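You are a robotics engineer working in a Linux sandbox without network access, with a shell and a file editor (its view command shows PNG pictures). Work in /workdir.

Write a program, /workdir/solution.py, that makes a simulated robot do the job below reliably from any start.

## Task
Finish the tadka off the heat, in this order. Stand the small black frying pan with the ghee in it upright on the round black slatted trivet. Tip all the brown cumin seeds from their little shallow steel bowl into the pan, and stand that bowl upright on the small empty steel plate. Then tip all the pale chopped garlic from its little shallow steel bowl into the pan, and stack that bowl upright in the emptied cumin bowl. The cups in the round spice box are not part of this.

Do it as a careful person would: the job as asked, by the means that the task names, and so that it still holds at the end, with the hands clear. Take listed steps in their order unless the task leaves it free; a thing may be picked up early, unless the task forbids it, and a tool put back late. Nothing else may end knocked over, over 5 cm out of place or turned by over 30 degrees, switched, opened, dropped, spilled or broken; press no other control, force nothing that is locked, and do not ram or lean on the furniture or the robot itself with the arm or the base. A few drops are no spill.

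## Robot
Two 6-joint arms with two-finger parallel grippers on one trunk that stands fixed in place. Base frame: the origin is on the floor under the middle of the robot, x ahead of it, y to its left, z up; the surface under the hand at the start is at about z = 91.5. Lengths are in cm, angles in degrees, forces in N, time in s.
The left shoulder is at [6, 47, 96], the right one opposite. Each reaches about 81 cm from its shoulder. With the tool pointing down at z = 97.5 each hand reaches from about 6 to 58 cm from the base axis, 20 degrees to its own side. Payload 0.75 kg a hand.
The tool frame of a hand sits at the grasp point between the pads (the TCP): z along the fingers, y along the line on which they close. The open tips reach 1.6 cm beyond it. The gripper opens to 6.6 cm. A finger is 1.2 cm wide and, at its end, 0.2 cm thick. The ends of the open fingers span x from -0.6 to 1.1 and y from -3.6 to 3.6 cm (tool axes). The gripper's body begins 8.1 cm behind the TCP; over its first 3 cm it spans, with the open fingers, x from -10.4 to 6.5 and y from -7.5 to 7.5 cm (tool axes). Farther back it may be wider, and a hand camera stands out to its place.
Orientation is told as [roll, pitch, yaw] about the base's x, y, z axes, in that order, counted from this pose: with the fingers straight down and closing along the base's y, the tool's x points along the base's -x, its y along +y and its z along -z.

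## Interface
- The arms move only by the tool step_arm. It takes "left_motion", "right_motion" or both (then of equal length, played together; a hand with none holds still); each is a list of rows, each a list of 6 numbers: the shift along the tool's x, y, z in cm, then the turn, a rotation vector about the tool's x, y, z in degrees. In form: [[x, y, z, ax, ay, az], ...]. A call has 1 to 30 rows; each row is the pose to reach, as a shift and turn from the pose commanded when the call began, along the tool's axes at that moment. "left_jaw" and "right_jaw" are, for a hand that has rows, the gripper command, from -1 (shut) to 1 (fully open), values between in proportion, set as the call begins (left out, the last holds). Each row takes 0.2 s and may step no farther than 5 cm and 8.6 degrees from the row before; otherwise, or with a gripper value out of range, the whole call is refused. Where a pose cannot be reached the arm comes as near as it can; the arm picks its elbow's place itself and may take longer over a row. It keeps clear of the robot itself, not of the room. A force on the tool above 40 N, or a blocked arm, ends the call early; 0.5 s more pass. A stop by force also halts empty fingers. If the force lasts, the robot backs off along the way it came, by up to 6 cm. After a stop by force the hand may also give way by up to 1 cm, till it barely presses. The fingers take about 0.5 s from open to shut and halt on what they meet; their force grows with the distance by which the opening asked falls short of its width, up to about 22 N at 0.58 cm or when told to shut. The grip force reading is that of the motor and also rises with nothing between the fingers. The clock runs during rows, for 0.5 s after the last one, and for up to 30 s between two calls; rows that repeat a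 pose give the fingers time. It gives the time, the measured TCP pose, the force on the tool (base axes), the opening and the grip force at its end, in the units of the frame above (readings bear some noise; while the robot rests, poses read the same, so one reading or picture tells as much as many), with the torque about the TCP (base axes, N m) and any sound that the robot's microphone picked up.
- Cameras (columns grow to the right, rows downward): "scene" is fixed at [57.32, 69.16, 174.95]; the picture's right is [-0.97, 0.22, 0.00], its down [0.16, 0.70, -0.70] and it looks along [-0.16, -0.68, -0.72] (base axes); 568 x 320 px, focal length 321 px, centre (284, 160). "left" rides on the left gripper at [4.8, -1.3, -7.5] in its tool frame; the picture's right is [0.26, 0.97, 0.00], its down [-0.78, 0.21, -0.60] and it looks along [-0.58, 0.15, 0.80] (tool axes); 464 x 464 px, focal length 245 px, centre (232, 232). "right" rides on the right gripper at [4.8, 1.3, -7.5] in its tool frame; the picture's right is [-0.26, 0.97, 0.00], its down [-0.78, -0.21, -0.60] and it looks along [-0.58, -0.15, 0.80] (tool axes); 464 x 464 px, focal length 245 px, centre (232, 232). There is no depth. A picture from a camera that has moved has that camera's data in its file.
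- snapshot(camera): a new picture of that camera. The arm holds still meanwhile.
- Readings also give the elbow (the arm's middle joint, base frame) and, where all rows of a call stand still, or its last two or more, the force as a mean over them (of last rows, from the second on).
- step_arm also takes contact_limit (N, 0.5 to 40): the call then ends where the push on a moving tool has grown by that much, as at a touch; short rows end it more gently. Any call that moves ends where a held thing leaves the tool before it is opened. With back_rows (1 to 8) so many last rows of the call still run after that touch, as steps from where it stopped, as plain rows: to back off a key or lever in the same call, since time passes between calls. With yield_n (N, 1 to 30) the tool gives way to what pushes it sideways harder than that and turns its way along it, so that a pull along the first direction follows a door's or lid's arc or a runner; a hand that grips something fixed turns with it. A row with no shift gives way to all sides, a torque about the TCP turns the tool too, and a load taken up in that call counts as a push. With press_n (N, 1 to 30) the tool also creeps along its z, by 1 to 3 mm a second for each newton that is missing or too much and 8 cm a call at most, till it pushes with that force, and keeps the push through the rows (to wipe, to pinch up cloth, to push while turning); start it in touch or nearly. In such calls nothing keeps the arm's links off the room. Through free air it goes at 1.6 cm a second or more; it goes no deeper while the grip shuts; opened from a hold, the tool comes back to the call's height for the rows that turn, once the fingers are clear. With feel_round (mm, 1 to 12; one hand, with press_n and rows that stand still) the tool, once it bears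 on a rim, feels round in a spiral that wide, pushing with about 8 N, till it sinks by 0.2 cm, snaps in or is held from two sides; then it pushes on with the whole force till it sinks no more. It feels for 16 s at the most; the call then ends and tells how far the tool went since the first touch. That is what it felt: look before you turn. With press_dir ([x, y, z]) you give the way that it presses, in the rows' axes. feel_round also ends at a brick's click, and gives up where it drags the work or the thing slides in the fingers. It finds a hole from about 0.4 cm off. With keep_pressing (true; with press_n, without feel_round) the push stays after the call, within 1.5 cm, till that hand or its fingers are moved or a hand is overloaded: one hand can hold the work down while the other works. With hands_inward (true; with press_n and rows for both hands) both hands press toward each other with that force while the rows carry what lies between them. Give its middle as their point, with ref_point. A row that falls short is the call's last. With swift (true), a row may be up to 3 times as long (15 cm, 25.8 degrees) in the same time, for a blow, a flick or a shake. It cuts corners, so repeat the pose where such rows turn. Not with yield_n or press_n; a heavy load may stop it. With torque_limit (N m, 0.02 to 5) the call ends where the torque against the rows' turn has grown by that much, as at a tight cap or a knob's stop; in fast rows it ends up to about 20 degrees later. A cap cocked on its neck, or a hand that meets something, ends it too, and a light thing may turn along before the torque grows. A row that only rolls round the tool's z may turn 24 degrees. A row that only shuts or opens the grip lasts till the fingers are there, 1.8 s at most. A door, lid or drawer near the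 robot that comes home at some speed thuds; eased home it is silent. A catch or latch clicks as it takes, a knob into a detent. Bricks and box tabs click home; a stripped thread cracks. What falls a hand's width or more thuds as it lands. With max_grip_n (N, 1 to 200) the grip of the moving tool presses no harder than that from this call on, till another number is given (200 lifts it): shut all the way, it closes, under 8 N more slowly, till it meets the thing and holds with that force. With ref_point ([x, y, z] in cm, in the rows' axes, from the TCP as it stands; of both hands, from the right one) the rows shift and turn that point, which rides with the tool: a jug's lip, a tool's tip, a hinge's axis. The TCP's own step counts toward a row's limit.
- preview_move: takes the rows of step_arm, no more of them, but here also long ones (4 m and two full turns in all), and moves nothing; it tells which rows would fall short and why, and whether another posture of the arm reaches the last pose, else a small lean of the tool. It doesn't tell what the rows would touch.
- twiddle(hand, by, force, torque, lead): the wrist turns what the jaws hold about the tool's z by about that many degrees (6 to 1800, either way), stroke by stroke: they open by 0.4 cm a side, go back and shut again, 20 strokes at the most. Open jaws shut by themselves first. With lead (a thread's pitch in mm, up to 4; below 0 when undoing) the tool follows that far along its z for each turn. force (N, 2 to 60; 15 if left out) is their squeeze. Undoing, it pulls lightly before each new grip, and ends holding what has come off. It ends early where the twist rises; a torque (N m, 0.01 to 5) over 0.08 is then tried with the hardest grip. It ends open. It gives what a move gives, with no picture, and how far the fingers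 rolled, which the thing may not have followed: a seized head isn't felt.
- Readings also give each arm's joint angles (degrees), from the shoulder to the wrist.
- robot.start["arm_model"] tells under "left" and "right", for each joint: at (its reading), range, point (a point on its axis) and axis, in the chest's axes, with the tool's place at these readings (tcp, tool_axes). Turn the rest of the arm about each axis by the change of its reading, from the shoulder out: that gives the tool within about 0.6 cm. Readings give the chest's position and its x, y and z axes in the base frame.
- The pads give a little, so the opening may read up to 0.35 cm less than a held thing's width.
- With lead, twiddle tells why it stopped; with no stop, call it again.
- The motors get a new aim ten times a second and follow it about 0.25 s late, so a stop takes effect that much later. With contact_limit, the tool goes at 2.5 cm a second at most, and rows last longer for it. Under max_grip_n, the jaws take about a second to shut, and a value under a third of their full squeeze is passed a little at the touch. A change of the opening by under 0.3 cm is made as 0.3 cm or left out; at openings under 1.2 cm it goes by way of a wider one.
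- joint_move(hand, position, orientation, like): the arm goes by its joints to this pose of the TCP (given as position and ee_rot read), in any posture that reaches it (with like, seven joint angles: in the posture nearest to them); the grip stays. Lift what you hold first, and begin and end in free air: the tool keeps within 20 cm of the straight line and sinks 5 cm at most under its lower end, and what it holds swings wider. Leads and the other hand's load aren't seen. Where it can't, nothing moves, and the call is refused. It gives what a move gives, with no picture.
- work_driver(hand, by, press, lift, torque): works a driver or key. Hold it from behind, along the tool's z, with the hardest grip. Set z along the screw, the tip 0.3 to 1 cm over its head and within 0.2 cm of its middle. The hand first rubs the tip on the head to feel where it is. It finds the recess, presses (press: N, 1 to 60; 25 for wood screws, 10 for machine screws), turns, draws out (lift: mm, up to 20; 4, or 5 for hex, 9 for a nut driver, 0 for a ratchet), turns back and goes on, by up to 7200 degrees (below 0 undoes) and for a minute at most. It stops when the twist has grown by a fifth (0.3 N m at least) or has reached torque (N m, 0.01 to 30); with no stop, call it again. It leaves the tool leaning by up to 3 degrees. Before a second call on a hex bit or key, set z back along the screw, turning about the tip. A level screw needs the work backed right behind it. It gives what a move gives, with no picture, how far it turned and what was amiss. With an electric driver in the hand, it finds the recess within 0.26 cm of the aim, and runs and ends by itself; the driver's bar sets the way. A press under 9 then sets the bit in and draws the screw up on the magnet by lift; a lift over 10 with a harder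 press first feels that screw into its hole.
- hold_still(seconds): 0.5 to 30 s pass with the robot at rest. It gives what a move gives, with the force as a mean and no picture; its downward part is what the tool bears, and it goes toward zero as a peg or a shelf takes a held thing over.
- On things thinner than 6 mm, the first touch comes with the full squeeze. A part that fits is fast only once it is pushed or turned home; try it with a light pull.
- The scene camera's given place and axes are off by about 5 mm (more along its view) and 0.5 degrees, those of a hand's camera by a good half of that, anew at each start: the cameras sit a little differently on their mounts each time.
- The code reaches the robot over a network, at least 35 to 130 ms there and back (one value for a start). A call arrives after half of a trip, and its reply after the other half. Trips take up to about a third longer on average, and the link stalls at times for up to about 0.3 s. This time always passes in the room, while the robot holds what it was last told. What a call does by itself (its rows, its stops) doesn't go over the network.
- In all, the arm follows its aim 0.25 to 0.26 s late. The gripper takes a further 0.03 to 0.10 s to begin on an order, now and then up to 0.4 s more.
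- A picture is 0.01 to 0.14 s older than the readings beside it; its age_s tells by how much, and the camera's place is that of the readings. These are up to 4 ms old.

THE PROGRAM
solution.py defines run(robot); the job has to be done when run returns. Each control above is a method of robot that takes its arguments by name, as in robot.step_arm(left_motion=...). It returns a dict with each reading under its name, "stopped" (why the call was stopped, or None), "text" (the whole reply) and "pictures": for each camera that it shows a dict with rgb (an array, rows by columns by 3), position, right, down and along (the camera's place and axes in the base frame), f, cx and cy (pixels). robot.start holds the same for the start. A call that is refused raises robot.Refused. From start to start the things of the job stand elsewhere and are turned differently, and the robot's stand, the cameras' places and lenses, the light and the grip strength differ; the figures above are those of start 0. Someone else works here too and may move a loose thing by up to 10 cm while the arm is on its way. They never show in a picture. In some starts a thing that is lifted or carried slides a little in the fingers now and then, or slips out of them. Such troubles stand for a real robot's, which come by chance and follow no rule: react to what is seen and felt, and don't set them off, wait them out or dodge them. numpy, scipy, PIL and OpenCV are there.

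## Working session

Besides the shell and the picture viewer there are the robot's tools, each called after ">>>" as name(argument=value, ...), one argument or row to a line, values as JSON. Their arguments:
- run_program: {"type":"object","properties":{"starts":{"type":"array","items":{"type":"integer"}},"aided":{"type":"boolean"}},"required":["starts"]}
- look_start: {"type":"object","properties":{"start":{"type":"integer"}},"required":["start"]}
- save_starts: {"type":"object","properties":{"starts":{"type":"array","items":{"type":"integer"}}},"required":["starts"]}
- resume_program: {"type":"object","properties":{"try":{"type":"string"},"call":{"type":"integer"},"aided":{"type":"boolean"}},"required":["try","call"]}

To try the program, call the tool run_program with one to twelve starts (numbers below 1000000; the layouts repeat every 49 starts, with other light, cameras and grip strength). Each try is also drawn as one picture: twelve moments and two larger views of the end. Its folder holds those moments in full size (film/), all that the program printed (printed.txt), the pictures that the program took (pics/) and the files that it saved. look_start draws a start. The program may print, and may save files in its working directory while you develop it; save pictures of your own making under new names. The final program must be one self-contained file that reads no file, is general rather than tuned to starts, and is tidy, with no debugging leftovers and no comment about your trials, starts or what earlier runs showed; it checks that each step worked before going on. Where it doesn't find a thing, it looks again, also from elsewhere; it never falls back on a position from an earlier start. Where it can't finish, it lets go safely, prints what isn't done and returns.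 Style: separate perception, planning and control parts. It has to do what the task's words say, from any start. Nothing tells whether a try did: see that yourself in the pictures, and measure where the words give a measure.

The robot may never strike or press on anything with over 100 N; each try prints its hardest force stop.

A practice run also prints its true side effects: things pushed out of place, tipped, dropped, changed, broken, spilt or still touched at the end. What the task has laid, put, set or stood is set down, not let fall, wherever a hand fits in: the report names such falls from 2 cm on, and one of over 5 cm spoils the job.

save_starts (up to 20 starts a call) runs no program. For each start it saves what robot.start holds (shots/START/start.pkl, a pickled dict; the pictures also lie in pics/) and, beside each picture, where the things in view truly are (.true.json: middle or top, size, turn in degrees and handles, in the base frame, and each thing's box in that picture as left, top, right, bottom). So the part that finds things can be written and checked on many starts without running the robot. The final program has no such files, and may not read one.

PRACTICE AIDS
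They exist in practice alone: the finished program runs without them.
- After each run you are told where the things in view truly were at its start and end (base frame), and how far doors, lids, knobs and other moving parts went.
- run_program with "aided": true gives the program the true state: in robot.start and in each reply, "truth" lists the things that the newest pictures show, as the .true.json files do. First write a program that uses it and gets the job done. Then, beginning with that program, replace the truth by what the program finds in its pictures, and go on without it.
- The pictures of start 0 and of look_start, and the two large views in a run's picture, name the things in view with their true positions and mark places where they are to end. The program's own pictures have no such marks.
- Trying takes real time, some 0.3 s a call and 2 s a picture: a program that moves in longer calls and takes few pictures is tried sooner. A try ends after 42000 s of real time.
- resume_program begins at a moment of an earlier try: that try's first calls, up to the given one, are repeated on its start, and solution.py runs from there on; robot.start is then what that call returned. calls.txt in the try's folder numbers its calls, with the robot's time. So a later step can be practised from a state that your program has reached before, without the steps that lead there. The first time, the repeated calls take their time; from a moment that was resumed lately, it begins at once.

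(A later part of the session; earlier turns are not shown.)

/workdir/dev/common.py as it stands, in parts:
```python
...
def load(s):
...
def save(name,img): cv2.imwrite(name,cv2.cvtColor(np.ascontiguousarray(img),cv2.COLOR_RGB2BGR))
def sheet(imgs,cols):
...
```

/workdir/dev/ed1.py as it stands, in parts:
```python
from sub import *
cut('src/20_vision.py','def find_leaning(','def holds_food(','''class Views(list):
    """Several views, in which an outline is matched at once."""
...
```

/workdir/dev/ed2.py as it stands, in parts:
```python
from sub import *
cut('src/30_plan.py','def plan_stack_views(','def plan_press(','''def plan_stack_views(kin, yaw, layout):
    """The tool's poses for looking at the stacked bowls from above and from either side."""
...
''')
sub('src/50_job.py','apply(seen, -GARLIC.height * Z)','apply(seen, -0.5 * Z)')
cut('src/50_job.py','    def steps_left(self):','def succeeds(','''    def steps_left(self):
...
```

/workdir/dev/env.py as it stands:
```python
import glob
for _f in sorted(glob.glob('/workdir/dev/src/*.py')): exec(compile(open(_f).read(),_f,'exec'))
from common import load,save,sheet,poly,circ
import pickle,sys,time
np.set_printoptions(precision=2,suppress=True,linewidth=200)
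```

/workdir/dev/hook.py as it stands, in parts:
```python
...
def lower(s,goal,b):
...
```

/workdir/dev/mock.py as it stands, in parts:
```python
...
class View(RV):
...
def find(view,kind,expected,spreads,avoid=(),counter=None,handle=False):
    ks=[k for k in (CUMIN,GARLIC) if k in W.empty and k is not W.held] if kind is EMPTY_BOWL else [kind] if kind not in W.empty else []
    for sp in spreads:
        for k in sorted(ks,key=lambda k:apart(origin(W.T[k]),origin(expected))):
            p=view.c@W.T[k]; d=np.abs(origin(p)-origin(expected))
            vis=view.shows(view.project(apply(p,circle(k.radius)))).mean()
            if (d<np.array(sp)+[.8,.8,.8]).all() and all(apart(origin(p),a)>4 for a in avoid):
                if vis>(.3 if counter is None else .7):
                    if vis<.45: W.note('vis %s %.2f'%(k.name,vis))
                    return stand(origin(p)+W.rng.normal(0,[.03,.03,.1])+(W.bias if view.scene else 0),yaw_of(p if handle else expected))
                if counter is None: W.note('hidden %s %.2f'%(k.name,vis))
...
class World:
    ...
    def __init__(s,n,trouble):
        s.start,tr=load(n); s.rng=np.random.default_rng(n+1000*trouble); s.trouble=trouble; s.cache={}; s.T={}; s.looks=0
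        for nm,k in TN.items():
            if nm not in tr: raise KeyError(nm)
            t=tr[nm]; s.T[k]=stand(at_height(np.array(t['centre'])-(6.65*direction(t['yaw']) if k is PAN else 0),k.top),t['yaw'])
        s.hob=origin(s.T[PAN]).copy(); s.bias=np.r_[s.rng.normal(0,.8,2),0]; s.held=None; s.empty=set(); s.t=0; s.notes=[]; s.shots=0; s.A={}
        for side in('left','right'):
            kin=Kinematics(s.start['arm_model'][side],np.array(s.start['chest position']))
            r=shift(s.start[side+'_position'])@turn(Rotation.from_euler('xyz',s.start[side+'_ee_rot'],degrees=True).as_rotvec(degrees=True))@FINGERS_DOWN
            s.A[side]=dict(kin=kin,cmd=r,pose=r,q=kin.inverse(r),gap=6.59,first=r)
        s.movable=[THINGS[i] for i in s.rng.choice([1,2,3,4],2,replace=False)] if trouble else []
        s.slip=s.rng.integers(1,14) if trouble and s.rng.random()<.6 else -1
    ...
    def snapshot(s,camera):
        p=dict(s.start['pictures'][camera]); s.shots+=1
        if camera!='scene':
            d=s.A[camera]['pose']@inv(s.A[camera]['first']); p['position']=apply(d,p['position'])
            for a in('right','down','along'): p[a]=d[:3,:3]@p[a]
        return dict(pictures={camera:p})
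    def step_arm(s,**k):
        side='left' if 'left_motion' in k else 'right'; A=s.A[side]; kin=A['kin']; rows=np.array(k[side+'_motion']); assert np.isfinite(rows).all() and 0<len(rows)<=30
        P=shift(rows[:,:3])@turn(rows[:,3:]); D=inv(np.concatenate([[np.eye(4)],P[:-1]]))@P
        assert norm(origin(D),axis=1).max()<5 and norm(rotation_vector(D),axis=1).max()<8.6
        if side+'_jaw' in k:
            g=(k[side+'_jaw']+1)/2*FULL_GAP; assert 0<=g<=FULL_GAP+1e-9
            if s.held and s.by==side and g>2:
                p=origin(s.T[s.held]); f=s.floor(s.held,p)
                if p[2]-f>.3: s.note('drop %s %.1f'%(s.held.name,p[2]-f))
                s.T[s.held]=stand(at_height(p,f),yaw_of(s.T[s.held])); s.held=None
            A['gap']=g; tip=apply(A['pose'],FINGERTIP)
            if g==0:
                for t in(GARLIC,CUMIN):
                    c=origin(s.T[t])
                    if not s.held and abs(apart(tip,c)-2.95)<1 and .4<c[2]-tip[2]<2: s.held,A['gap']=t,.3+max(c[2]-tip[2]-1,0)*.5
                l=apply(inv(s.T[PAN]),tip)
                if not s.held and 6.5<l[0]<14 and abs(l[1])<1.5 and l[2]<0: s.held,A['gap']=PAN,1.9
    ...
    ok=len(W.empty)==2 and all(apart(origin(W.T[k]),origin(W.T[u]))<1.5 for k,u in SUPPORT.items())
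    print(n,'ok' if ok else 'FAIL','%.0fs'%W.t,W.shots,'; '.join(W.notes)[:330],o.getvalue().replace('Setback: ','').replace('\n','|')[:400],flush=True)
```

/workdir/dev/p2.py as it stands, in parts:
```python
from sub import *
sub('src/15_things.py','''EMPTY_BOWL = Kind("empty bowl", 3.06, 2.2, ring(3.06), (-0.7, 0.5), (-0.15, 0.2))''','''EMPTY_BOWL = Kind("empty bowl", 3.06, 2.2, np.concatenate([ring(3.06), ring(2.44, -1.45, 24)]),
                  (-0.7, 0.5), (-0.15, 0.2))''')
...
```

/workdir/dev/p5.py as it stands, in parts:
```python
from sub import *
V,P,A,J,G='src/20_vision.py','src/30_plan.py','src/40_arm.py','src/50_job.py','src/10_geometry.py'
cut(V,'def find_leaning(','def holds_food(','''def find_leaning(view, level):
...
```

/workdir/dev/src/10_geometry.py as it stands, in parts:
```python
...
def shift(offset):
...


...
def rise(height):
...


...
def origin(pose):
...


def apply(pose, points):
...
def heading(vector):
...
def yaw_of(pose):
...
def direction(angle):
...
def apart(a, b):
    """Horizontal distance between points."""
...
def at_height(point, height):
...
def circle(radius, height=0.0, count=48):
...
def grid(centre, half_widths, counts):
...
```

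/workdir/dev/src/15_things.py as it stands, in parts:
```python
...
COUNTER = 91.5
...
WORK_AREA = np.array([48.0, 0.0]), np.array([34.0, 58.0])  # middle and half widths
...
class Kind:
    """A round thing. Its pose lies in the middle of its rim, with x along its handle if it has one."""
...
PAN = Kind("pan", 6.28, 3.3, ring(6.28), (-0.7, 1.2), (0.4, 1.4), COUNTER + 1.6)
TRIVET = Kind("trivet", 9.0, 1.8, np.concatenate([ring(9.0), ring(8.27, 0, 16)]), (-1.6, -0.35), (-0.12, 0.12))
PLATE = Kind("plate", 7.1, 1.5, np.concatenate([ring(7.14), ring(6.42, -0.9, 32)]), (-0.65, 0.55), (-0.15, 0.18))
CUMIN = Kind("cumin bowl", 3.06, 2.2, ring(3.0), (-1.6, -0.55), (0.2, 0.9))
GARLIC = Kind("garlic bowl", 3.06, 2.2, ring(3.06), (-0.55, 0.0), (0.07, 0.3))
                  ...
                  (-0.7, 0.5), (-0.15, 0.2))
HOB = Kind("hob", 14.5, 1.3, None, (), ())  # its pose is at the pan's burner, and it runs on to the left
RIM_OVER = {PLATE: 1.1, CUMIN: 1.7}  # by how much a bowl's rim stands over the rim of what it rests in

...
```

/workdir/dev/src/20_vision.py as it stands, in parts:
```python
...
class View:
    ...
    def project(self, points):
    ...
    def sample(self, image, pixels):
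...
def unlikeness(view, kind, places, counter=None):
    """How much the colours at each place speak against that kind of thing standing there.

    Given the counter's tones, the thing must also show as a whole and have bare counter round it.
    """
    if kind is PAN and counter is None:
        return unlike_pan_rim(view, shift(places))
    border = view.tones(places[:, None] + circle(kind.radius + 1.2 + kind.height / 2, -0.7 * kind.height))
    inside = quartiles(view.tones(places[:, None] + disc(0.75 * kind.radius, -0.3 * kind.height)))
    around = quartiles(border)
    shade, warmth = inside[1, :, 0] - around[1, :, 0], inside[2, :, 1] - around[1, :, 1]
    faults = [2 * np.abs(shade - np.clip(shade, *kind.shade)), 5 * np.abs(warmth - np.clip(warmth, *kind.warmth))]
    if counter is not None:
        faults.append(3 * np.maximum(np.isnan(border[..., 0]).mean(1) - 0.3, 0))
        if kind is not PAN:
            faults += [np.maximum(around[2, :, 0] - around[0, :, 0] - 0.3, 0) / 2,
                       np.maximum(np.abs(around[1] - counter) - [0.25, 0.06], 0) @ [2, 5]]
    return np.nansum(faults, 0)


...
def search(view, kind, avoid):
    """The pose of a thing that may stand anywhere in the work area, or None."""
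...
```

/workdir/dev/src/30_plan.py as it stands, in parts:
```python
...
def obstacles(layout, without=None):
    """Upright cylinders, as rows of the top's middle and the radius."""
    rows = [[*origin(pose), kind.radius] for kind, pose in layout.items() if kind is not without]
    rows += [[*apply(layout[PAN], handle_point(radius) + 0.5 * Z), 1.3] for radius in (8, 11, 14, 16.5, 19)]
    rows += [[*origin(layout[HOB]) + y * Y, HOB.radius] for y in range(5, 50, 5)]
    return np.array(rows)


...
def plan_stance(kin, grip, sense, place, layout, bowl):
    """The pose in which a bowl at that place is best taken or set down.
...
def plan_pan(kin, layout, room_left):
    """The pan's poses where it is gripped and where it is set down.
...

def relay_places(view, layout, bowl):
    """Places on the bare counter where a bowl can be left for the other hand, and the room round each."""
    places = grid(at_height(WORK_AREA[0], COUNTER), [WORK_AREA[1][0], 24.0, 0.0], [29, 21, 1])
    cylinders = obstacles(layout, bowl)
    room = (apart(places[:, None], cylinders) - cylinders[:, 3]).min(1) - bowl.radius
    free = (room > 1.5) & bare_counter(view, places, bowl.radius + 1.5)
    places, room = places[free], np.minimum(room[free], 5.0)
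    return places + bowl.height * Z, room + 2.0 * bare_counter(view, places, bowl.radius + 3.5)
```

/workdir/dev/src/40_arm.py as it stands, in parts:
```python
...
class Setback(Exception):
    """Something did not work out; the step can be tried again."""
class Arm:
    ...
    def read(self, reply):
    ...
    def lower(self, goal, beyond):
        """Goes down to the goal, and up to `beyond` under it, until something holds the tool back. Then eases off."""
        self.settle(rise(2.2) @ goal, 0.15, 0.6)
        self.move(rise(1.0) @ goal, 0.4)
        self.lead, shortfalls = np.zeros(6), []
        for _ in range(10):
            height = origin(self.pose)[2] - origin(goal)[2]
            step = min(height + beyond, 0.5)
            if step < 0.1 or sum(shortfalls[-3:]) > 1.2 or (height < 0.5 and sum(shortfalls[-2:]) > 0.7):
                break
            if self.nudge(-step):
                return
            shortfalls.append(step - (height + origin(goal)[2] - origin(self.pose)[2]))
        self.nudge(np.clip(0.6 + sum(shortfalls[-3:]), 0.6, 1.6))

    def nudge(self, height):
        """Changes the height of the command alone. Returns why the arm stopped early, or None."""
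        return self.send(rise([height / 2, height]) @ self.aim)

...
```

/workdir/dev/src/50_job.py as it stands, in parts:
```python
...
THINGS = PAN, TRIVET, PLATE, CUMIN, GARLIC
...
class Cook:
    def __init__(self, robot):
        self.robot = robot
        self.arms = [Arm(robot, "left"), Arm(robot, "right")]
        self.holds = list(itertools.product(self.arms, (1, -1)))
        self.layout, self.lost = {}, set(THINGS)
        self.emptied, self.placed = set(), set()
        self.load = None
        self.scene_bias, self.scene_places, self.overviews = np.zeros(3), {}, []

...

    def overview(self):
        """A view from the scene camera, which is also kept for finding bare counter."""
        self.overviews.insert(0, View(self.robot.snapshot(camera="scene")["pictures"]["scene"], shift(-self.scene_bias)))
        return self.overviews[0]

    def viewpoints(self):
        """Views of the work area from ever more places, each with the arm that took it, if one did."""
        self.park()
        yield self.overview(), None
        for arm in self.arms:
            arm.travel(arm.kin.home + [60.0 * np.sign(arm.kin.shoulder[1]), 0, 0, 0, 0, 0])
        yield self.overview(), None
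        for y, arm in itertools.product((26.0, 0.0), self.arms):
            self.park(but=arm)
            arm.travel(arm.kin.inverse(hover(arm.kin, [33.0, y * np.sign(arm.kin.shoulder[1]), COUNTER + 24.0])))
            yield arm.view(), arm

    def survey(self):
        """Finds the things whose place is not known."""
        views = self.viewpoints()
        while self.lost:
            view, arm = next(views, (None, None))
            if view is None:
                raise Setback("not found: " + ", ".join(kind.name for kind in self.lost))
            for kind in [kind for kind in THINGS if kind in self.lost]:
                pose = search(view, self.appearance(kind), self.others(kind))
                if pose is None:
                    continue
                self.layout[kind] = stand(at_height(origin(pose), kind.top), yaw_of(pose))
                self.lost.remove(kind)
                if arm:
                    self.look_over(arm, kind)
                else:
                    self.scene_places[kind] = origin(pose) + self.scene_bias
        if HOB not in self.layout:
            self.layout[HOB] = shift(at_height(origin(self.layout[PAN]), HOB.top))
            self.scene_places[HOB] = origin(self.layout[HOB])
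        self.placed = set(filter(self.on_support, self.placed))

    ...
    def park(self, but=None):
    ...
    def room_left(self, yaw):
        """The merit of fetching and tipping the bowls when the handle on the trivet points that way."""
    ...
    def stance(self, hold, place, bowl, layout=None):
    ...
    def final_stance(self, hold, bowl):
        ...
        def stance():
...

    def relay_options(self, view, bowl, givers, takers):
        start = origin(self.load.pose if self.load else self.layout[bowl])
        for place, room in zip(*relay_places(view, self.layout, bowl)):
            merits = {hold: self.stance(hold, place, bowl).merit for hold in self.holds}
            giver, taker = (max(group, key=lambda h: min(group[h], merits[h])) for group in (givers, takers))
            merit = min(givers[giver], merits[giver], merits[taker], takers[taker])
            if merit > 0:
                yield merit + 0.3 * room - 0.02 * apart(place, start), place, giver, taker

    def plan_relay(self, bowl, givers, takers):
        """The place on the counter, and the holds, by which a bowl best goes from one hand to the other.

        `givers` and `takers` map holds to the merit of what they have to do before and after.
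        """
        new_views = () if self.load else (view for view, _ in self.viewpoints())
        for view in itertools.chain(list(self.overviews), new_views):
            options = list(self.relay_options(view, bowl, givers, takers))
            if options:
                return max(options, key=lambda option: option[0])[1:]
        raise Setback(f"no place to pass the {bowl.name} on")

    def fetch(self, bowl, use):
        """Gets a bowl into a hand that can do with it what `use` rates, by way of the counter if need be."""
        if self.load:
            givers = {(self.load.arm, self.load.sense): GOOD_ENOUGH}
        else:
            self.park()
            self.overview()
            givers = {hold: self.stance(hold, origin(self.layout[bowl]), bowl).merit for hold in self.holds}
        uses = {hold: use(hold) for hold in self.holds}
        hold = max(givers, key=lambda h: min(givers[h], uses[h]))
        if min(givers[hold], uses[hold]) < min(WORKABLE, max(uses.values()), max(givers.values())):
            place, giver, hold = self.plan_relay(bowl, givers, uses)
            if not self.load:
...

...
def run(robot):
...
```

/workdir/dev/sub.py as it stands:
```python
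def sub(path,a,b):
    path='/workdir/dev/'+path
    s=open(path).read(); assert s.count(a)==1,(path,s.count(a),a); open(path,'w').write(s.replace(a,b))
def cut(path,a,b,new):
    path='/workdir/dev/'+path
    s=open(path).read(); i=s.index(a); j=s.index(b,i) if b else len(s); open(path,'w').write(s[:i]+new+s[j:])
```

```bash
cd /workdir/dev; python - <<'E'
from sub import *
sub('mock.py',"if vis>(.3 if counter is None else .7):","if vis>(.7 if counter is not None else .17 if k is TRIVET else .28):")
sub('mock.py',"if vis<.45: W.note","if vis<.4 and k is not TRIVET: W.note")
sub('mock.py',"""    print(n,'ok' if ok else 'FAIL','%.0fs'%W.t,W.shots,'; '.join(W.notes)[:330],o.getvalue().replace('Setback: ','').replace('\\n','|')[:400],flush=True)""",
"""    txt=list(dict.fromkeys(o.getvalue().replace('Setback: ','').replace('the ','').split('\\n'))); txt=[x for x in txt if not x.startswith('Not')]+[x for x in txt if x.startswith('Not')][:1]
    print(n,'ok' if ok else 'FAIL','%.0fs'%W.t,'; '.join(W.notes)[:300],'|'.join(txt)[:400],flush=True)""")
E
time (python mock.py 'range(0,20)' 0 > m0.txt & python mock.py 'range(20,40)' 0 > m1.txt; wait); cat m0.txt m1.txt | cut -c1-250
```

```text
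0 ok 260s  
1 ok 322s  
2 ok 320s  no place to pass garlic bowl on|
3 ok 263s  
4 ok 343s  
5 ok 322s 59 bump pan 3.1; 235 limit left [-41.2 112.2 102.9   4.2  64.4 179.8]; 235 jump left [ -4.9   1.4   2.3   6.8  -1.5 349.9] no place to pass garlic bowl on|
6 ok 253s  
7 ok 250s 220 vis plate 0.33 
8 ok 261s 241 vis plate 0.40 
9 ok 193s  
10 ok 356s 62 bump pan 3.0 
11 ok 249s  
12 ok 255s  
13 ok 261s 62 bump pan 2.9 
14 ok 198s 177 vis plate 0.38 
15 ok 308s  no place to pass garlic bowl on|
16 ok 206s  
17 ok 253s  
18 ok 197s  
19 ok 364s  no place to pass garlic bowl on|
20 ok 244s 213 vis plate 0.40 
21 ok 265s  
22 ok 349s  no place to pass garlic bowl on|
23 ok 183s 41 bump pan 3.0; 165 vis plate 0.35 
24 ok 352s  no place to pass garlic bowl on|
25 ok 334s  
26 ok 344s  
27 ok 216s  
28 ok 258s  
29 ok 317s 63 bump pan 2.9 no place to pass garlic bowl on|
30 ok 247s  
31 ok 259s  
32 ok 257s  
33 ok 351s 64 bump pan 2.9; 330 vis plate 0.38 
34 ok 302s  no place to pass garlic bowl on|
35 ok 261s 61 bump pan 2.8 
36 ok 319s  no place to pass garlic bowl on|
37 ok 205s 43 bump pan 2.8; 182 vis plate 0.38 
38 ok 261s  
39 ok 225s  
real	0m59.175s
user	1m55.947s
sys	0m0.260s
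```

```bash
cd /workdir/dev; python - <<'E'
from sub import *
cut('src/40_arm.py','        self.lead, shortfalls = np.zeros(6), []','    def nudge(','''        self.lead, stalled = np.zeros(6), 0.0
        for _ in range(10):
            height = origin(self.pose)[2] - origin(goal)[2]
            step = min(height + beyond, 0.5)
            if step < 0.1 or stalled > (0.7 if height < 0.5 else 1.2):
                break
            if self.nudge(-step):
                return
            sunk = origin(goal)[2] + height - origin(self.pose)[2]
            stalled = step - sunk + (stalled if sunk < 0.4 * step else 0.0)
        self.nudge(np.clip(0.6 + stalled, 0.6, 1.6))

''')
E
cat > t14.py <<'E'
import sys; sys.argv=['','[]','0']; exec(open('mock.py').read())
from common import save,sheet
ims=[]; _pr=Cook.plan_relay
class Stop(Exception): pass
def pr(s,bowl,givers,takers):
    try: return _pr(s,bowl,givers,takers)
    except Setback: pass
    global bare_counter
    v=s.overviews[0]; bc=bare_counter; good=relay_places(v,s.layout,bowl)[0]
    bare_counter=lambda v,p,r: np.ones(len(p),bool)
    o=list(s.relay_options(v,bowl,givers,takers)); o2=list(s.relay_options(v,bowl,{h:2.5 for h in s.holds if h[0] is s.load.arm},takers)); bare_counter=bc
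    print(n,[(h[0].side,h[1]) for h in givers],len(o),len(o2),origin(s.layout[TRIVET]),yaw_of(s.layout[PAN]).round())
    im=v.rgb.astype(np.uint8).copy()
    for P,c in(([x[1] for x in o2],(0,0,255)),([x[1] for x in o],(255,0,0)),(good,(0,255,0))):
        for p in P: cv2.circle(im,tuple(v.project(at_height(p,COUNTER)).round().astype(int)),1,c,-1)
    ims.append(im[60:300,90:500]); raise Stop
Cook.plan_relay=pr
for n in (2,5,15,19,22,24,29,34,36):
    W=World(n,0)
    try: run(W)
    except Stop: pass
save('a.png',sheet(ims,3))
E
python t14.py
```

```text
2 [('left', -1)] 123 123 [42.4 -1.8 93.3] 117.0
5 [('left', 1)] 69 77 [34.2 -1.5 93.3] 109.0
15 [('left', -1)] 102 103 [34.3  6.  93.3] 93.0
19 [('left', -1)] 168 168 [48.4  7.3 93.3] 67.0
22 [('left', 1)] 129 143 [43.1  6.3 93.3] 121.0
24 [('left', -1)] 150 150 [43.6  8.3 93.3] 125.0
29 [('left', -1)] 134 134 [42.2  2.7 93.3] 119.0
34 [('left', 1)] 55 79 [28.6 -2.  93.3] 54.0
36 [('left', 1)] 95 110 [38.5  5.1 93.3] 117.0
```

View /workdir/dev/a.png

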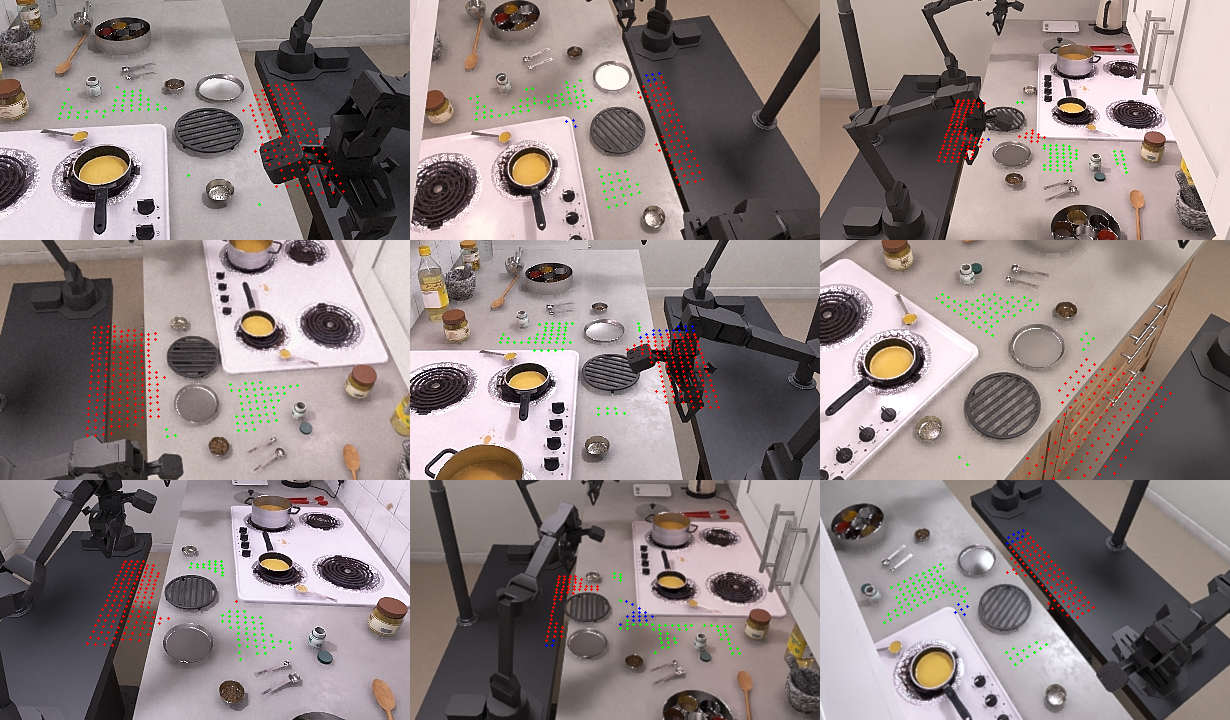

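```bash
cd /workdir; for r in runs/01[267]_start*; do echo $r $(grep -A1 "plan_relay" $r/dev.txt | grep -v "plan_relay\|^--" | cut -c1-60) "| takes:" $(grep -o "take (.*" $r/dev.txt | cut -c6-18); done; cd dev; cat > t15.py <<'E'
from env import *
TN={'small frying pan':PAN,'trivet':TRIVET,'chilli plate':PLATE,'cumin bowl':CUMIN,'garlic bowl':GARLIC}
for n in range(40):
    st,tr=load(n); c={k:np.array(tr[nm]['centre'][:2])-(6.65*direction(tr[nm]['yaw'])[:2] if k is PAN else 0) for nm,k in TN.items()}
    kn=np.array(tr['front left knob']['centre'][:2]) if 'front left knob' in tr else None
    print(n,' '.join('%s %.0f,%.0f'%(k.name[:2],*c[k]) for k in c),'| Ls-plate %.0f Rs-garlic %.0f'%(apart(c[PLATE],[6,47]),apart(c[GARLIC],[6,-47])))
E
python t15.py
```

```text
runs/012_start1 [40.71 -2.4 93.7 ] (right,1) (left,1) [40.71 0. 93.7 ] (left,1) (right,1) | takes: (right,1) cum (left,1) cumi (right,1) cum (left,-1) gar (left,-1) gar (left,-1) gar (left,-1) gar
runs/012_start16 [ 28.57 -12. 93.7 ] (left,-1) (right,1) | takes: (right,1) cum (left,-1) gar (right,1) gar
runs/012_start19 [38.29 -2.4 93.7 ] (right,1) (left,1) [38.29 -2.4 93.7 ] (left,1) (right,1) [38.29 -2.4 93.7 ] (left,1) (right,1) | takes: (right,1) cum (left,1) cumi (right,1) cum (left,1) garl (right,1) gar
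runs/012_start4 [38.29 0. 93.7 ] (right,1) (left,1) [35.86 0. 93.7 ] (left,1) (right,1) [35.86 0. 93.7 ] (left,1) (right,1) | takes: (right,1) cum (left,1) cumi (right,1) cum (left,1) garl (right,1) gar
runs/016_start1 [40.71 -2.4 93.7 ] (right,1) (left,1) | takes: (right,1) cum (left,1) cumi (left,1) cumi (left,1) cumi (left,1) cumi
runs/016_start19 [38.29 -2.4 93.7 ] (right,1) (left,1) [38.29 -2.4 93.7 ] (left,1) (right,1) [38.29 -2.4 93.7 ] (left,1) (right,1) | takes: (right,1) cum (left,1) cumi (right,1) cum (left,1) garl (right,1) gar
runs/016_start23 | takes: (right,1) cum (left,1) garl
runs/016_start26 !! no place to pass the cumin bowl on !! no place to pass the cumin bowl on !! no place to pass the cumin bowl on !! no place to pass the cumin bowl on | takes:
runs/016_start34 | takes: (right,1) cum (left,1) garl (left,1) garl (left,1) garl (left,1) garl
runs/016_start4 [45.57 0. 93.7 ] (right,1) (left,1) [38.29 0. 93.7 ] (left,1) (right,1) [35.86 0. 93.7 ] (left,-1) (right,1) | takes: (right,1) cum (left,1) cumi (right,1) cum (left,-1) gar (right,1) gar
runs/017_start1 [40.71 0. 93.7 ] (right,1) (left,-1) [40.71 0. 93.7 ] (left,-1) (right,1) | takes: (right,1) cum (left,-1) cum (right,1) cum (left,1) garl (left,1) garl (left,1) garl (left,-1) gar (left,1) garl
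runs/017_start23 | takes: (right,1) cum (left,1) garl
runs/017_start26 [33.43 -2.4 93.7 ] (right,1) (left,1) [33.43 -2.4 93.7 ] (left,1) (right,1) [31. 0. 93.7] (left,-1) (right,1) | takes: (right,1) cum (left,1) cumi (right,1) cum (left,-1) gar (right,1) gar (right,1) gar (right,1) gar (right,1) gar
runs/017_start34 !! no place to pass the garlic bowl on [45.57 -9.6 93.7 ] (left,-1) (right,1) | takes: (right,1) cum (left,1) garl (left,-1) gar (right,1) gar (right,1) gar (right,1) gar
0 pa 68,13 tr 40,6 pl 34,-26 cu 46,-39 ga 40,36 | Ls-plate 78 Rs-garlic 90
1 pa 63,13 tr 31,16 pl 35,-16 cu 43,-32 ga 40,36 | Ls-plate 69 Rs-garlic 90
2 pa 68,13 tr 42,-2 pl 37,-22 cu 50,-23 ga 42,20 | Ls-plate 75 Rs-garlic 76
3 pa 63,8 tr 33,-7 pl 30,-32 cu 45,-34 ga 45,26 | Ls-plate 82 Rs-garlic 83
4 pa 68,13 tr 42,16 pl 43,-16 cu 47,-39 ga 50,33 | Ls-plate 73 Rs-garlic 91
5 pa 63,8 tr 34,-1 pl 31,-25 cu 42,-39 ga 31,29 | Ls-plate 76 Rs-garlic 80
6 pa 63,8 tr 40,1 pl 29,-33 cu 46,-18 ga 30,23 | Ls-plate 83 Rs-garlic 74
7 pa 68,18 tr 44,10 pl 39,-10 cu 44,-33 ga 43,30 | Ls-plate 66 Rs-garlic 85
8 pa 68,13 tr 38,-2 pl 39,-22 cu 42,-36 ga 37,21 | Ls-plate 77 Rs-garlic 75
9 pa 63,18 tr 33,9 pl 30,-13 cu 44,-20 ga 30,26 | Ls-plate 65 Rs-garlic 77
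10 pa 73,18 tr 49,18 pl 39,-13 cu 51,-32 ga 54,43 | Ls-plate 69 Rs-garlic 102
11 pa 63,8 tr 38,-1 pl 42,-20 cu 41,-35 ga 30,24 | Ls-plate 76 Rs-garlic 75
12 pa 68,13 tr 44,6 pl 51,-18 cu 49,-32 ga 49,24 | Ls-plate 79 Rs-garlic 83
13 pa 68,13 tr 44,7 pl 45,-17 cu 50,-34 ga 45,26 | Ls-plate 75 Rs-garlic 83
14 pa 63,18 tr 31,10 pl 31,-10 cu 40,-36 ga 39,34 | Ls-plate 63 Rs-garlic 88
15 pa 63,13 tr 34,6 pl 39,-17 cu 41,-32 ga 45,30 | Ls-plate 72 Rs-garlic 86
16 pa 63,18 tr 30,11 pl 44,-9 cu 44,-32 ga 35,30 | Ls-plate 68 Rs-garlic 82
17 pa 68,13 tr 40,6 pl 43,-16 cu 46,-33 ga 48,31 | Ls-plate 73 Rs-garlic 89
18 pa 63,18 tr 38,11 pl 30,-17 cu 37,-33 ga 42,32 | Ls-plate 68 Rs-garlic 87
19 pa 73,18 tr 48,8 pl 48,-11 cu 53,-27 ga 45,23 | Ls-plate 72 Rs-garlic 80
20 pa 63,28 tr 32,24 pl 42,-1 cu 39,-16 ga 28,42 | Ls-plate 60 Rs-garlic 92
21 pa 63,8 tr 40,4 pl 43,-20 cu 38,-36 ga 45,30 | Ls-plate 77 Rs-garlic 86
22 pa 68,13 tr 43,6 pl 45,-18 cu 47,-33 ga 47,37 | Ls-plate 76 Rs-garlic 94
23 pa 63,18 tr 34,11 pl 28,-14 cu 42,-17 ga 41,44 | Ls-plate 64 Rs-garlic 97
24 pa 73,18 tr 44,8 pl 48,-11 cu 49,-25 ga 53,24 | Ls-plate 72 Rs-garlic 85
25 pa 63,18 tr 39,18 pl 41,-20 cu 38,-34 ga 34,39 | Ls-plate 75 Rs-garlic 90
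26 pa 68,13 tr 39,14 pl 44,-13 cu 44,-36 ga 40,36 | Ls-plate 71 Rs-garlic 90
27 pa 68,13 tr 38,4 pl 37,-14 cu 49,-30 ga 49,23 | Ls-plate 69 Rs-garlic 82
28 pa 68,13 tr 40,9 pl 36,-18 cu 37,-33 ga 36,35 | Ls-plate 71 Rs-garlic 87
29 pa 73,18 tr 42,3 pl 43,-20 cu 55,-35 ga 40,29 | Ls-plate 76 Rs-garlic 83
30 pa 63,8 tr 32,2 pl 47,-22 cu 41,-39 ga 32,20 | Ls-plate 80 Rs-garlic 72
31 pa 68,13 tr 36,6 pl 48,-19 cu 50,-38 ga 48,34 | Ls-plate 78 Rs-garlic 91
32 pa 68,13 tr 42,4 pl 35,-19 cu 42,-36 ga 47,20 | Ls-plate 72 Rs-garlic 79
33 pa 73,18 tr 48,11 pl 49,-11 cu 44,-28 ga 51,29 | Ls-plate 72 Rs-garlic 88
34 pa 63,13 tr 29,-2 pl 30,-22 cu 46,-32 ga 30,18 | Ls-plate 73 Rs-garlic 70
35 pa 68,13 tr 38,5 pl 37,-24 cu 50,-26 ga 46,24 | Ls-plate 77 Rs-garlic 81
36 pa 68,13 tr 38,5 pl 37,-18 cu 49,-40 ga 42,38 | Ls-plate 72 Rs-garlic 92
37 pa 63,18 tr 32,9 pl 33,-13 cu 36,-26 ga 42,38 | Ls-plate 66 Rs-garlic 93
38 pa 63,8 tr 38,1 pl 47,-20 cu 35,-35 ga 40,21 | Ls-plate 79 Rs-garlic 76
39 pa 63,28 tr 37,18 pl 41,-2 cu 38,-22 ga 36,34 | Ls-plate 60 Rs-garlic 86
```

```bash
cd /workdir/dev; cat > t16.py <<'E'
from env import *
ims=[]
for n in (24,29,15,19):
    st,tr=load(n); v=View(st['pictures']['scene']); t=tr['small frying pan']; pan=np.array(t['centre'])-6.65*direction(t['yaw'])
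    p=search(v,TRIVET,[]); v.position+=(np.array(tr['trivet']['centre'])-origin(p))*[1,1,0]
    xs=pan[0]+np.arange(15,-50,-.2); ys=pan[1]+np.arange(35,-65,-.2)
    P=np.stack(np.meshgrid(xs,ys,[COUNTER],indexing='ij'),-1)[:,:,0]
    im=v.sample(v.rgb,v.project(P)).astype(np.uint8).copy()
    for d in(-10,-20,-30,-40): r=int((15-d)*5); im[r,::4]=255,0,0; cv2.putText(im,str(d),(0,r),0,.4,(255,0,0))
    for d in(0,-10,-20,-30): c=int((35-d)*5); im[::4,c]=255,0,0; cv2.putText(im,str(d),(c,10),0,.4,(255,0,0))
    for sy in(47,-47): cv2.circle(im,(int((ys[0]-sy)*5),int((xs[0]-6)*5)),69*5,(0,0,255),1)
    ims.append(im)
save('a.png',sheet(ims,2))
E
python t16.py
```

```text
(no output)
```

View /workdir/dev/a.png

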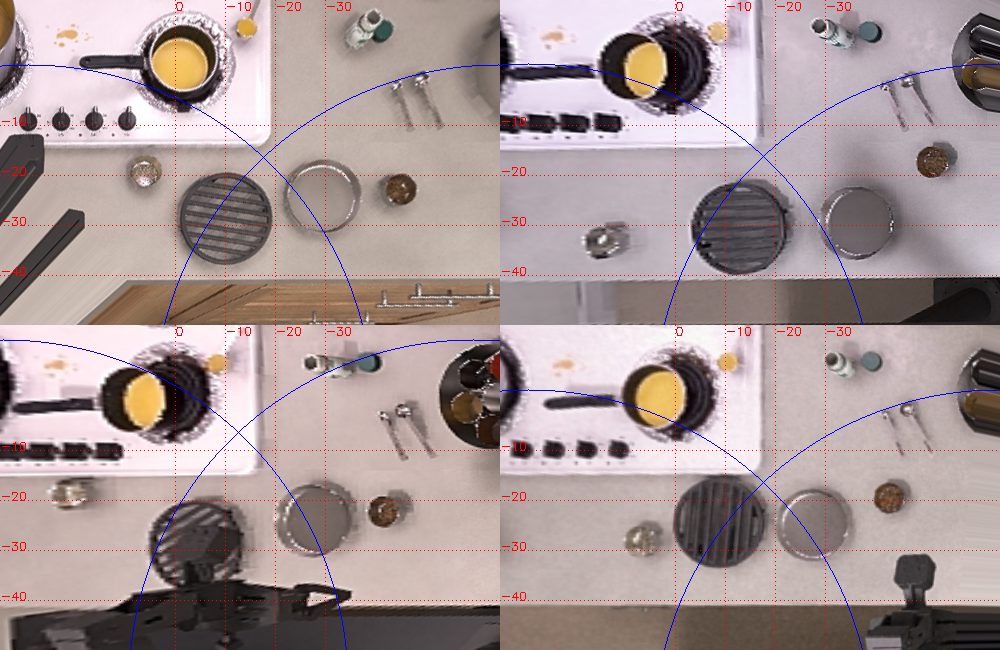

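```bash
cd /workdir/dev; cat > t17.py <<'E'
import sys; A=sys.argv[1]; sys.argv=['','[]','0']; exec(open('mock.py').read())
for n in eval(A):
    W=World(n,0); c=Cook(W); c.layout=dict(W.T); c.layout[HOB]=shift(at_height(W.hob,HOB.top)); c.lost=set(); L,R=c.arms
    toward=heading(L.kin.shoulder-origin(c.layout[TRIVET]))
    pl=plan_pan(L.kin,c.layout,{y:c.room_left(y) for y in toward+np.arange(-100.,101,10)}); c.layout[PAN]=pl.poses[1]
    mx=lambda f,a:max(f(h) for h in c.holds if h[0] is a)
    pour=[mx(lambda h:c.pour(h,GARLIC).merit,a) for a in(L,R)]; fin=mx(lambda h:c.final_stance(h,CUMIN).merit,L)
    gr=mx(lambda h:c.stance(h,origin(c.layout[GARLIC]),GARLIC).merit,R)
    tri=[mx(lambda h:plan_stance(h[0].kin,h[0].bowl_grip,h[1],origin(c.layout[TRIVET])+2.2*Z,{**c.layout,PAN:W.T[PAN]},GARLIC).merit,a) for a in(L,R)]
    c.layout[CUMIN]=rise(1.1)@c.layout[PLATE]
    P=grid([42,0,93.7],[22,22,0],[45,45,1]); cyl=obstacles(c.layout,GARLIC)[:-9]; d=P-W.hob
    hob=np.hypot(np.maximum(-14.5-d[:,0],0),np.maximum(-17.5-d[:,1],0))-3.06
    room=np.min([(apart(P[:,None],cyl)-cyl[:,3]).min(1)-3.06,d[:,0]+41-2.5,hob],0)
    ok=(room>0)&(apart(P,L.kin.shoulder)<72)&(apart(P,R.kin.shoulder)<72); out=[]
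    for p,r in sorted(zip(map(tuple,P[ok]),room[ok]),key=lambda x:-x[1]):
        m=[mx(lambda h:c.stance(h,np.array(p),GARLIC).merit,a) for a in(L,R)]
        if min(m)>.3: out=(np.array(p[:2]),round(r,1),np.array(m)); break
    print(n,'pour',np.array(pour),'Lplate %.1f Rgarlic %.1f'%(fin,gr),'tri',np.array(tri),*out,'  <<<' if fin<.3 and gr<.3 and (not out or out[1]<2) else '')
E
(python t17.py 'range(0,20)' > m0.txt & python t17.py 'range(20,40)' > m1.txt; wait); cat m0.txt m1.txt
```

```text
0 pour [2.5 1.8] Lplate -7.4 Rgarlic -19.0 tri [2.5 2.5] [ 38. -11.] 5.0 [0.6 2.5] 
1 pour [2.5 0.1] Lplate 1.5 Rgarlic -18.4 tri [2.5 2.3] [40. -1.] 5.3 [2.5 2.5] 
2 pour [2.4 2.5] Lplate -4.7 Rgarlic -5.3 tri [2.5 2.5] [ 31. -11.] 1.6 [2.5 2.5]   <<<
3 pour [2.5 2.5] Lplate -11.6 Rgarlic -12.0 tri [2.5 2.5] [39. 10.] 6.2 [2.5 0.5] 
4 pour [ 2.5 -3.4] Lplate -2.6 Rgarlic -20.3 tri [ 2.5 -2.9] [36. -1.] 6.4 [2.5 2.5] 
5 pour [2.5 2.5] Lplate -5.4 Rgarlic -9.0 tri [2.5 2.5] [ 26. -14.] 1.6 [2.5 2.5]   <<<
6 pour [2.5 2.5] Lplate -11.9 Rgarlic -3.5 tri [2.5 2.5] [ 32. -16.] 6.8 [2.3 2.5] 
7 pour [2.5 0.2] Lplate 2.5 Rgarlic -14.4 tri [2.5 1.6] [32.  1.] 2.6 [2.5 2.5] 
8 pour [2.5 2.5] Lplate -6.1 Rgarlic -5.1 tri [2.5 2.5] [ 31. -14.] 1.5 [1.9 2.5]   <<<
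9 pour [2.5 2. ] Lplate 1.8 Rgarlic -6.3 tri [2.5 2.5] [46. -9.] 6.4 [0.9 2.5] 
10 pour [ 2.5 -7.6] Lplate 1.3 Rgarlic -30.8 tri [ 2.5 -7.1] [49. -1.] 5.6 [2.2 2.5] 
11 pour [2.5 2.5] Lplate -5.7 Rgarlic -4.3 tri [2.5 2.5] [29. 13.] 4.1 [2.5 2.5] 
12 pour [2.5 0.9] Lplate -8.4 Rgarlic -11.9 tri [2.5 2.5] [ 36. -11.] 6.5 [2.5 2.5] 
13 pour [2.5 0.7] Lplate -4.1 Rgarlic -12.1 tri [2.5 2.5] [34. -6.] 4.5 [2.5 2.5] 
14 pour [2.5 2. ] Lplate 2.5 Rgarlic -16.7 tri [2.5 2.5] [48. -9.] 6.1 [0.5 2.5] 
15 pour [2.5 2.5] Lplate -1.5 Rgarlic -15.3 tri [2.5 2.5] [28. -9.] 3.5 [2.5 2.5] 
16 pour [2.5 1.8] Lplate 2.3 Rgarlic -10.9 tri [2.5 2.5] [ 30. -18.] 5.6 [1.2 2.5] 
17 pour [2.5 1.8] Lplate -2.6 Rgarlic -17.6 tri [2.5 2.5] [33. -7.] 3.0 [2.5 2.5] 
18 pour [2.5 0.8] Lplate 1.9 Rgarlic -15.7 tri [2.5 2.5] [43. -7.] 5.9 [1.3 2.5] 
19 pour [2.5 0.2] Lplate -1.2 Rgarlic -9.0 tri [2.5 0.8] [38. -3.] 2.6 [2.5 2.5] 
20 pour [ 2.5 -5.4] Lplate 2.5 Rgarlic -20.4 tri [ 2.5 -4.9] [ 33. -17.] 8.4 [1.  2.5] 
21 pour [2.5 2.4] Lplate -6.1 Rgarlic -15.3 tri [2.5 2.5] [ 30. -11.] 5.6 [2.5 2.5] 
22 pour [2.5 1.2] Lplate -5.1 Rgarlic -22.4 tri [2.5 2.5] [34. -8.] 4.6 [2.5 2.5] 
23 pour [2.5 1.3] Lplate 2.5 Rgarlic -25.9 tri [2.5 2.5] [ 46. -10.] 7.4 [0.5 2.5] 
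24 pour [2.5 0.3] Lplate -1.4 Rgarlic -14.2 tri [2.5 2.5] [37. -5.] 2.4 [2.5 2.5] 
25 pour [ 2.5 -3.4] Lplate -4.9 Rgarlic -19.2 tri [ 2.5 -2.9] [34. -2.] 8.7 [2.5 2.5] 
26 pour [ 2.5 -0.1] Lplate -0.6 Rgarlic -18.6 tri [2.5 0.4] [34. -2.] 4.6 [2.5 2.5] 
27 pour [2.5 2.5] Lplate -0.5 Rgarlic -10.8 tri [2.5 2.5] [30. -6.] 0.6 [2.4 2.4]   <<<
28 pour [2.5 1.2] Lplate -0.9 Rgarlic -16.2 tri [2.5 2.5] [46. -6.] 3.9 [0.4 2.5] 
29 pour [2.5 2.2] Lplate -5.9 Rgarlic -12.1 tri [2.5 2.5] [ 36. -10.] 1.7 [2.5 2.5]   <<<
30 pour [2.5 2.5] Lplate -9.5 Rgarlic -2.3 tri [2.5 2.5] [ 30. -15.] 4.9 [0.3 2.5] 
31 pour [2.5 2.4] Lplate -7.5 Rgarlic -20.1 tri [2.5 2.5] [ 35. -11.] 5.0 [1.9 2.5] 
32 pour [2.5 2. ] Lplate -1.8 Rgarlic -8.1 tri [2.5 2.5] [32. -7.] 2.4 [2.5 2.5] 
33 pour [ 2.5 -2.5] Lplate -1.9 Rgarlic -17.1 tri [ 2.5 -2. ] [38. -2.] 3.6 [2.5 2.5] 
34 pour [2.5 2.5] Lplate -2.5 Rgarlic -3.1 tri [2.5 2.5] [39. 13.] 6.2 [2.5 0.7] 
35 pour [2.5 2.3] Lplate -6.8 Rgarlic -10.4 tri [2.5 2.5] [ 33. -10.] 3.7 [2.5 2.5] 
36 pour [2.5 2.3] Lplate -1.3 Rgarlic -21.2 tri [2.5 2.5] [32. -7.] 1.7 [2.5 2.5]   <<<
37 pour [2.5 2.2] Lplate 1.5 Rgarlic -21.6 tri [2.5 2.5] [48. -9.] 5.6 [0.5 2.5] 
38 pour [2.5 2.5] Lplate -8.3 Rgarlic -5.1 tri [2.5 2.5] [ 31. -17.] 6.2 [1.7 2.5] 
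39 pour [ 2.5 -2.8] Lplate 2.5 Rgarlic -14.9 tri [ 2.5 -2.3] [ 32. -18.] 7.6 [0.5 2.5] 
```

```bash
cd /workdir/dev
cat > ed3.py <<'E'
from sub import *
sub('src/15_things.py','''HOB = Kind("hob", 14.5, 1.3, None, (), ())  # its pose is at the pan's burner, and it runs on to the left
''','''HOB = Kind("hob", 0.0, 1.3, None, (), ())  # its pose lies at its front right corner
BURNER = np.array([14.5, 17.5, 0.0])  # where the pan's burner sits on the hob
STRIP = 26.5  # the depth of the counter before the hob
''')
sub('src/30_plan.py','''    rows += [[*origin(layout[HOB]) + y * Y, HOB.radius] for y in range(5, 50, 5)]
''','''    discs = [(3, 3), (8, 8), *((14, y) for y in range(14, 70, 5))]
    rows += [[*apply(layout[HOB], [radius, y, 0.0]), radius] for radius, y in discs]
''')
sub('src/30_plan.py','for kind, pose in layout.items() if kind is not without]','for kind, pose in layout.items() if kind not in (without, HOB)]')
s=open('src/30_plan.py').read(); i=s.index('def relay_places(')
open('src/30_plan.py','w').write(s[:i]+'''def relay_places(kins, layout, bowl):
    """Places on the counter where one hand can leave a bowl for the other, and the room round each."""
    places = grid(at_height(WORK_AREA[0], bowl.top), [34.0, 24.0, 0.0], [69, 49, 1])
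    cylinders = obstacles(layout, bowl)
    room = (apart(places[:, None], cylinders) - cylinders[:, 3]).min(1) - bowl.radius
    room = np.minimum(room, places[:, 0] - (origin(layout[HOB])[0] - STRIP) - bowl.radius)
    near = np.all([apart(places, kin.shoulder) < kin.span + kin.hand / 2 for kin in kins], 0)
    return places[near & (room > 0.2)], room[near & (room > 0.2)]


''')
sub('src/50_job.py','self.layout[HOB] = shift(at_height(origin(self.layout[PAN]), HOB.top))','self.layout[HOB] = shift(at_height(origin(self.layout[PAN]) - BURNER, HOB.top))')
sub('src/50_job.py','self.scene_bias, self.scene_places, self.overviews = np.zeros(3), {}, []','self.scene_bias, self.scene_places = np.zeros(3), {}')
cut('src/50_job.py','    def overview(self):','    def viewpoints(','''    def overview(self):
        return View(self.robot.snapshot(camera="scene")["pictures"]["scene"], shift(-self.scene_bias))

''')
cut('src/50_job.py','    def relay_options(','    def fetch(','''    def plan_relay(self, bowl, givers, takers):
        """The place on the counter, and the holds, by which a bowl best goes from one hand to the other.

        `givers` and `takers` map holds to the merit of what they have to do before and after.
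        """
        start = origin(self.load.pose if self.load else self.layout[bowl])
        places, room = relay_places([arm.kin for arm in self.arms], self.layout, bowl)
        bare = bare_counter(self.overview(), places - bowl.height * Z, bowl.radius + 0.5)
        worth = np.minimum(room, 3.5) + bare - 0.02 * apart(places, start)
        options = []
        for index in np.argsort(-worth)[:150]:
            merits = {hold: self.stance(hold, places[index], bowl).merit for hold in self.holds}
            giver, taker = (max(group, key=lambda h: min(group[h], merits[h])) for group in (givers, takers))
            merit = min(givers[giver], merits[giver], merits[taker], takers[taker])
            if merit > 0:
                options.append((merit + worth[index], places[index], giver, taker))
        if not options:
            raise Setback(f"no place to pass the {bowl.name} on")
        return max(options, key=lambda option: option[0])[1:]

''')
sub('src/50_job.py','''            self.park()
            self.overview()
            givers''','''            self.park()
            givers''')
sub('src/20_vision.py','''    shade, warmth = inside[1, :, 0] - around[1, :, 0], inside[2, :, 1] - around[1, :, 1]
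    faults = [2 * np.abs(shade - np.clip(shade, *kind.shade)), 5 * np.abs(warmth - np.clip(warmth, *kind.warmth))]
''','''    shades, warmth = inside[1, :, 0] - around[1:, :, 0], inside[2, :, 1] - around[1, :, 1]
    faults = [2 * np.abs(shades - np.clip(shades, *kind.shade)).min(0),
              5 * np.abs(warmth - np.clip(warmth, *kind.warmth))]
''')
sub('mock.py',"""                if p[2]-f>.3: s.note""","""                d=p-s.hob; rm=min([d[0]+41-2.5,np.hypot(max(-14.5-d[0],0),max(-17.5-d[1],0))-3.06]+[apart(p,origin(s.T[u]))-u.radius-3.06 for u in THINGS if u is not s.held])
                if f<93.8 and s.held is not PAN and rm<2: s.notes.append('%.0f room %.1f'%(s.t,rm))
                if p[2]-f>.3: s.note""")
sub('mock.py',"s.rng.normal(0,.8,2)","s.rng.normal(0,.5,2)")
E
python ed3.py; python names.py; time (python mock.py 'range(0,20)' 0 > m0.txt & python mock.py 'range(20,40)' 0 > m1.txt; wait); cat m0.txt m1.txt | cut -c1-250 | grep -v "^[0-9]* ok [0-9]*s *$"; python scenetest.py 0 40
```

```text
undefined set() | unused {'__getattr__', 'time', '_'} | bad attrs set()
2 ok 252s 194 room 1.4 
3 ok 258s 154 room 0.4 
4 ok 342s 245 room 0.5 
5 ok 260s 193 room 0.5; 233 vis plate 0.40 
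7 ok 260s 232 vis plate 0.38 
8 ok 254s 234 vis plate 0.38 
10 ok 268s 239 vis plate 0.38 
12 ok 254s 157 room 1.6 
14 ok 192s 171 vis plate 0.38 
15 ok 240s 139 room 0.7 
20 ok 242s 213 vis plate 0.40 
21 ok 261s 155 room 0.7 
23 ok 178s 159 vis plate 0.35 
29 ok 251s 189 room 1.2; 215 room 1.2 
33 ok 346s 325 vis plate 0.38 
36 ok 258s 197 room 1.5 
37 ok 199s 176 vis plate 0.38 
[(16, 'garlic bowl', 'none'), (23, 'garlic bowl', 'none'), (26, 'plate', 'none')] [0, -1, 1, 1, -2, 0, 1, -1, -2, 1, -2, 0, 0, 0, 2, 0, 2, -1, -1, 0, 0, -2, 0, 0, -2, -1, 0, -1, 0, 1, 0, -1, -1, 0, 1, 1, 0, -1, -1, -1]
real	0m59.597s
user	1m54.665s
sys	0m0.292s
```

```bash
cd /workdir/dev; cat > t18.py <<'E'
import sys; sys.argv=['','[]','0']; exec(open('mock.py').read())
_pr=Cook.plan_relay
def pr(s,bowl,givers,takers):
    r=_pr(s,bowl,givers,takers); P,R=relay_places([a.kin for a in s.arms],s.layout,bowl)
    print(n,bowl.name,r[0],R[np.argmin(apart(P,r[0]))].round(1),R.max().round(1),len(P),[(h[0].side[0],h[1],round(float(m),1)) for h,m in givers.items()],[(h[0].side[0],h[1],round(float(m),1)) for h,m in takers.items()],'hob',origin(s.layout[HOB])+BURNER-W.hob,'yaw',yaw_of(s.layout[PAN]).round(),origin(s.layout[PAN])); return r
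Cook.plan_relay=pr
for n in (3,4,5,15,21,29):
    W=World(n,0); run(W); print(W.notes)
E
python t18.py
```

```text
3 garlic bowl [42.  10.  93.7] 3.2 7.2 223 [('l', -1, 2.5)] [('l', 1, -15.8), ('l', -1, -12.2), ('r', 1, 2.5), ('r', -1, 2.5)] hob [ 0.  -0.1 -3.6] yaw 106.0 [32.3 -6.9 96.6]
['154 room 0.4']
4 cumin bowl [34.  -5.  93.7] 3.9 6.1 285 [('l', 1, -27.1), ('l', -1, -23.6), ('r', 1, 2.5), ('r', -1, 2.5)] [('l', 1, 2.1), ('l', -1, 2.1), ('r', 1, -3.3), ('r', -1, -5.0)] hob [-0.1  0.1 -3.6] yaw 120.0 [42.  16.4 96.6]
4 cumin bowl [34.   3.  93.7] 3.6 6.1 286 [('l', 1, 2.5)] [('l', 1, -6.0), ('l', -1, -2.4), ('r', 1, 2.5), ('r', -1, 2.5)] hob [-0.   0.1 -3.6] yaw 120.0 [42.1 16.4 96.6]
4 garlic bowl [34.   3.  93.7] 3.6 6.0 289 [('l', -1, 2.5)] [('l', 1, -6.8), ('l', -1, -3.3), ('r', 1, 2.5), ('r', -1, 2.5)] hob [ 0.1 -0.  -3.6] yaw 120.0 [42.1 16.3 96.6]
['245 room 0.5']
5 garlic bowl [ 27.  -12.   93.7] 0.7 5.1 132 [('l', 1, 2.5)] [('l', 1, -9.4), ('l', -1, -6.0), ('r', 1, 2.5), ('r', -1, 2.5)] hob [-0.   0.  -3.6] yaw 109.0 [33.9 -1.2 96.6]
['193 room 0.5', '233 vis plate 0.40']
15 garlic bowl [28.  -9.  93.7] 3.0 3.0 136 [('l', -1, 2.5)] [('l', 1, -5.6), ('l', -1, -2.1), ('r', 1, 2.5), ('r', -1, 2.5)] hob [ 0.  -0.  -3.6] yaw 94.0 [34.1  6.2 96.6]
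['139 room 0.7']
21 garlic bowl [29.  -8.  93.7] 4.0 5.2 248 [('l', -1, 2.5)] [('l', 1, -10.3), ('l', -1, -6.7), ('r', 1, 2.5), ('r', -1, 2.5)] hob [-0.1  0.  -3.6] yaw 109.0 [39.6  3.9 96.6]
['155 room 0.7']
29 garlic bowl [36.  -9.  93.7] 1.2 1.9 36 [('l', -1, 2.5)] [('l', 1, -9.4), ('l', -1, -6.0), ('r', 1, 2.5), ('r', -1, 2.5)] hob [-0.   0.  -3.6] yaw 119.0 [42.   2.9 96.6]
['189 room 1.2', '215 room 1.2']
```

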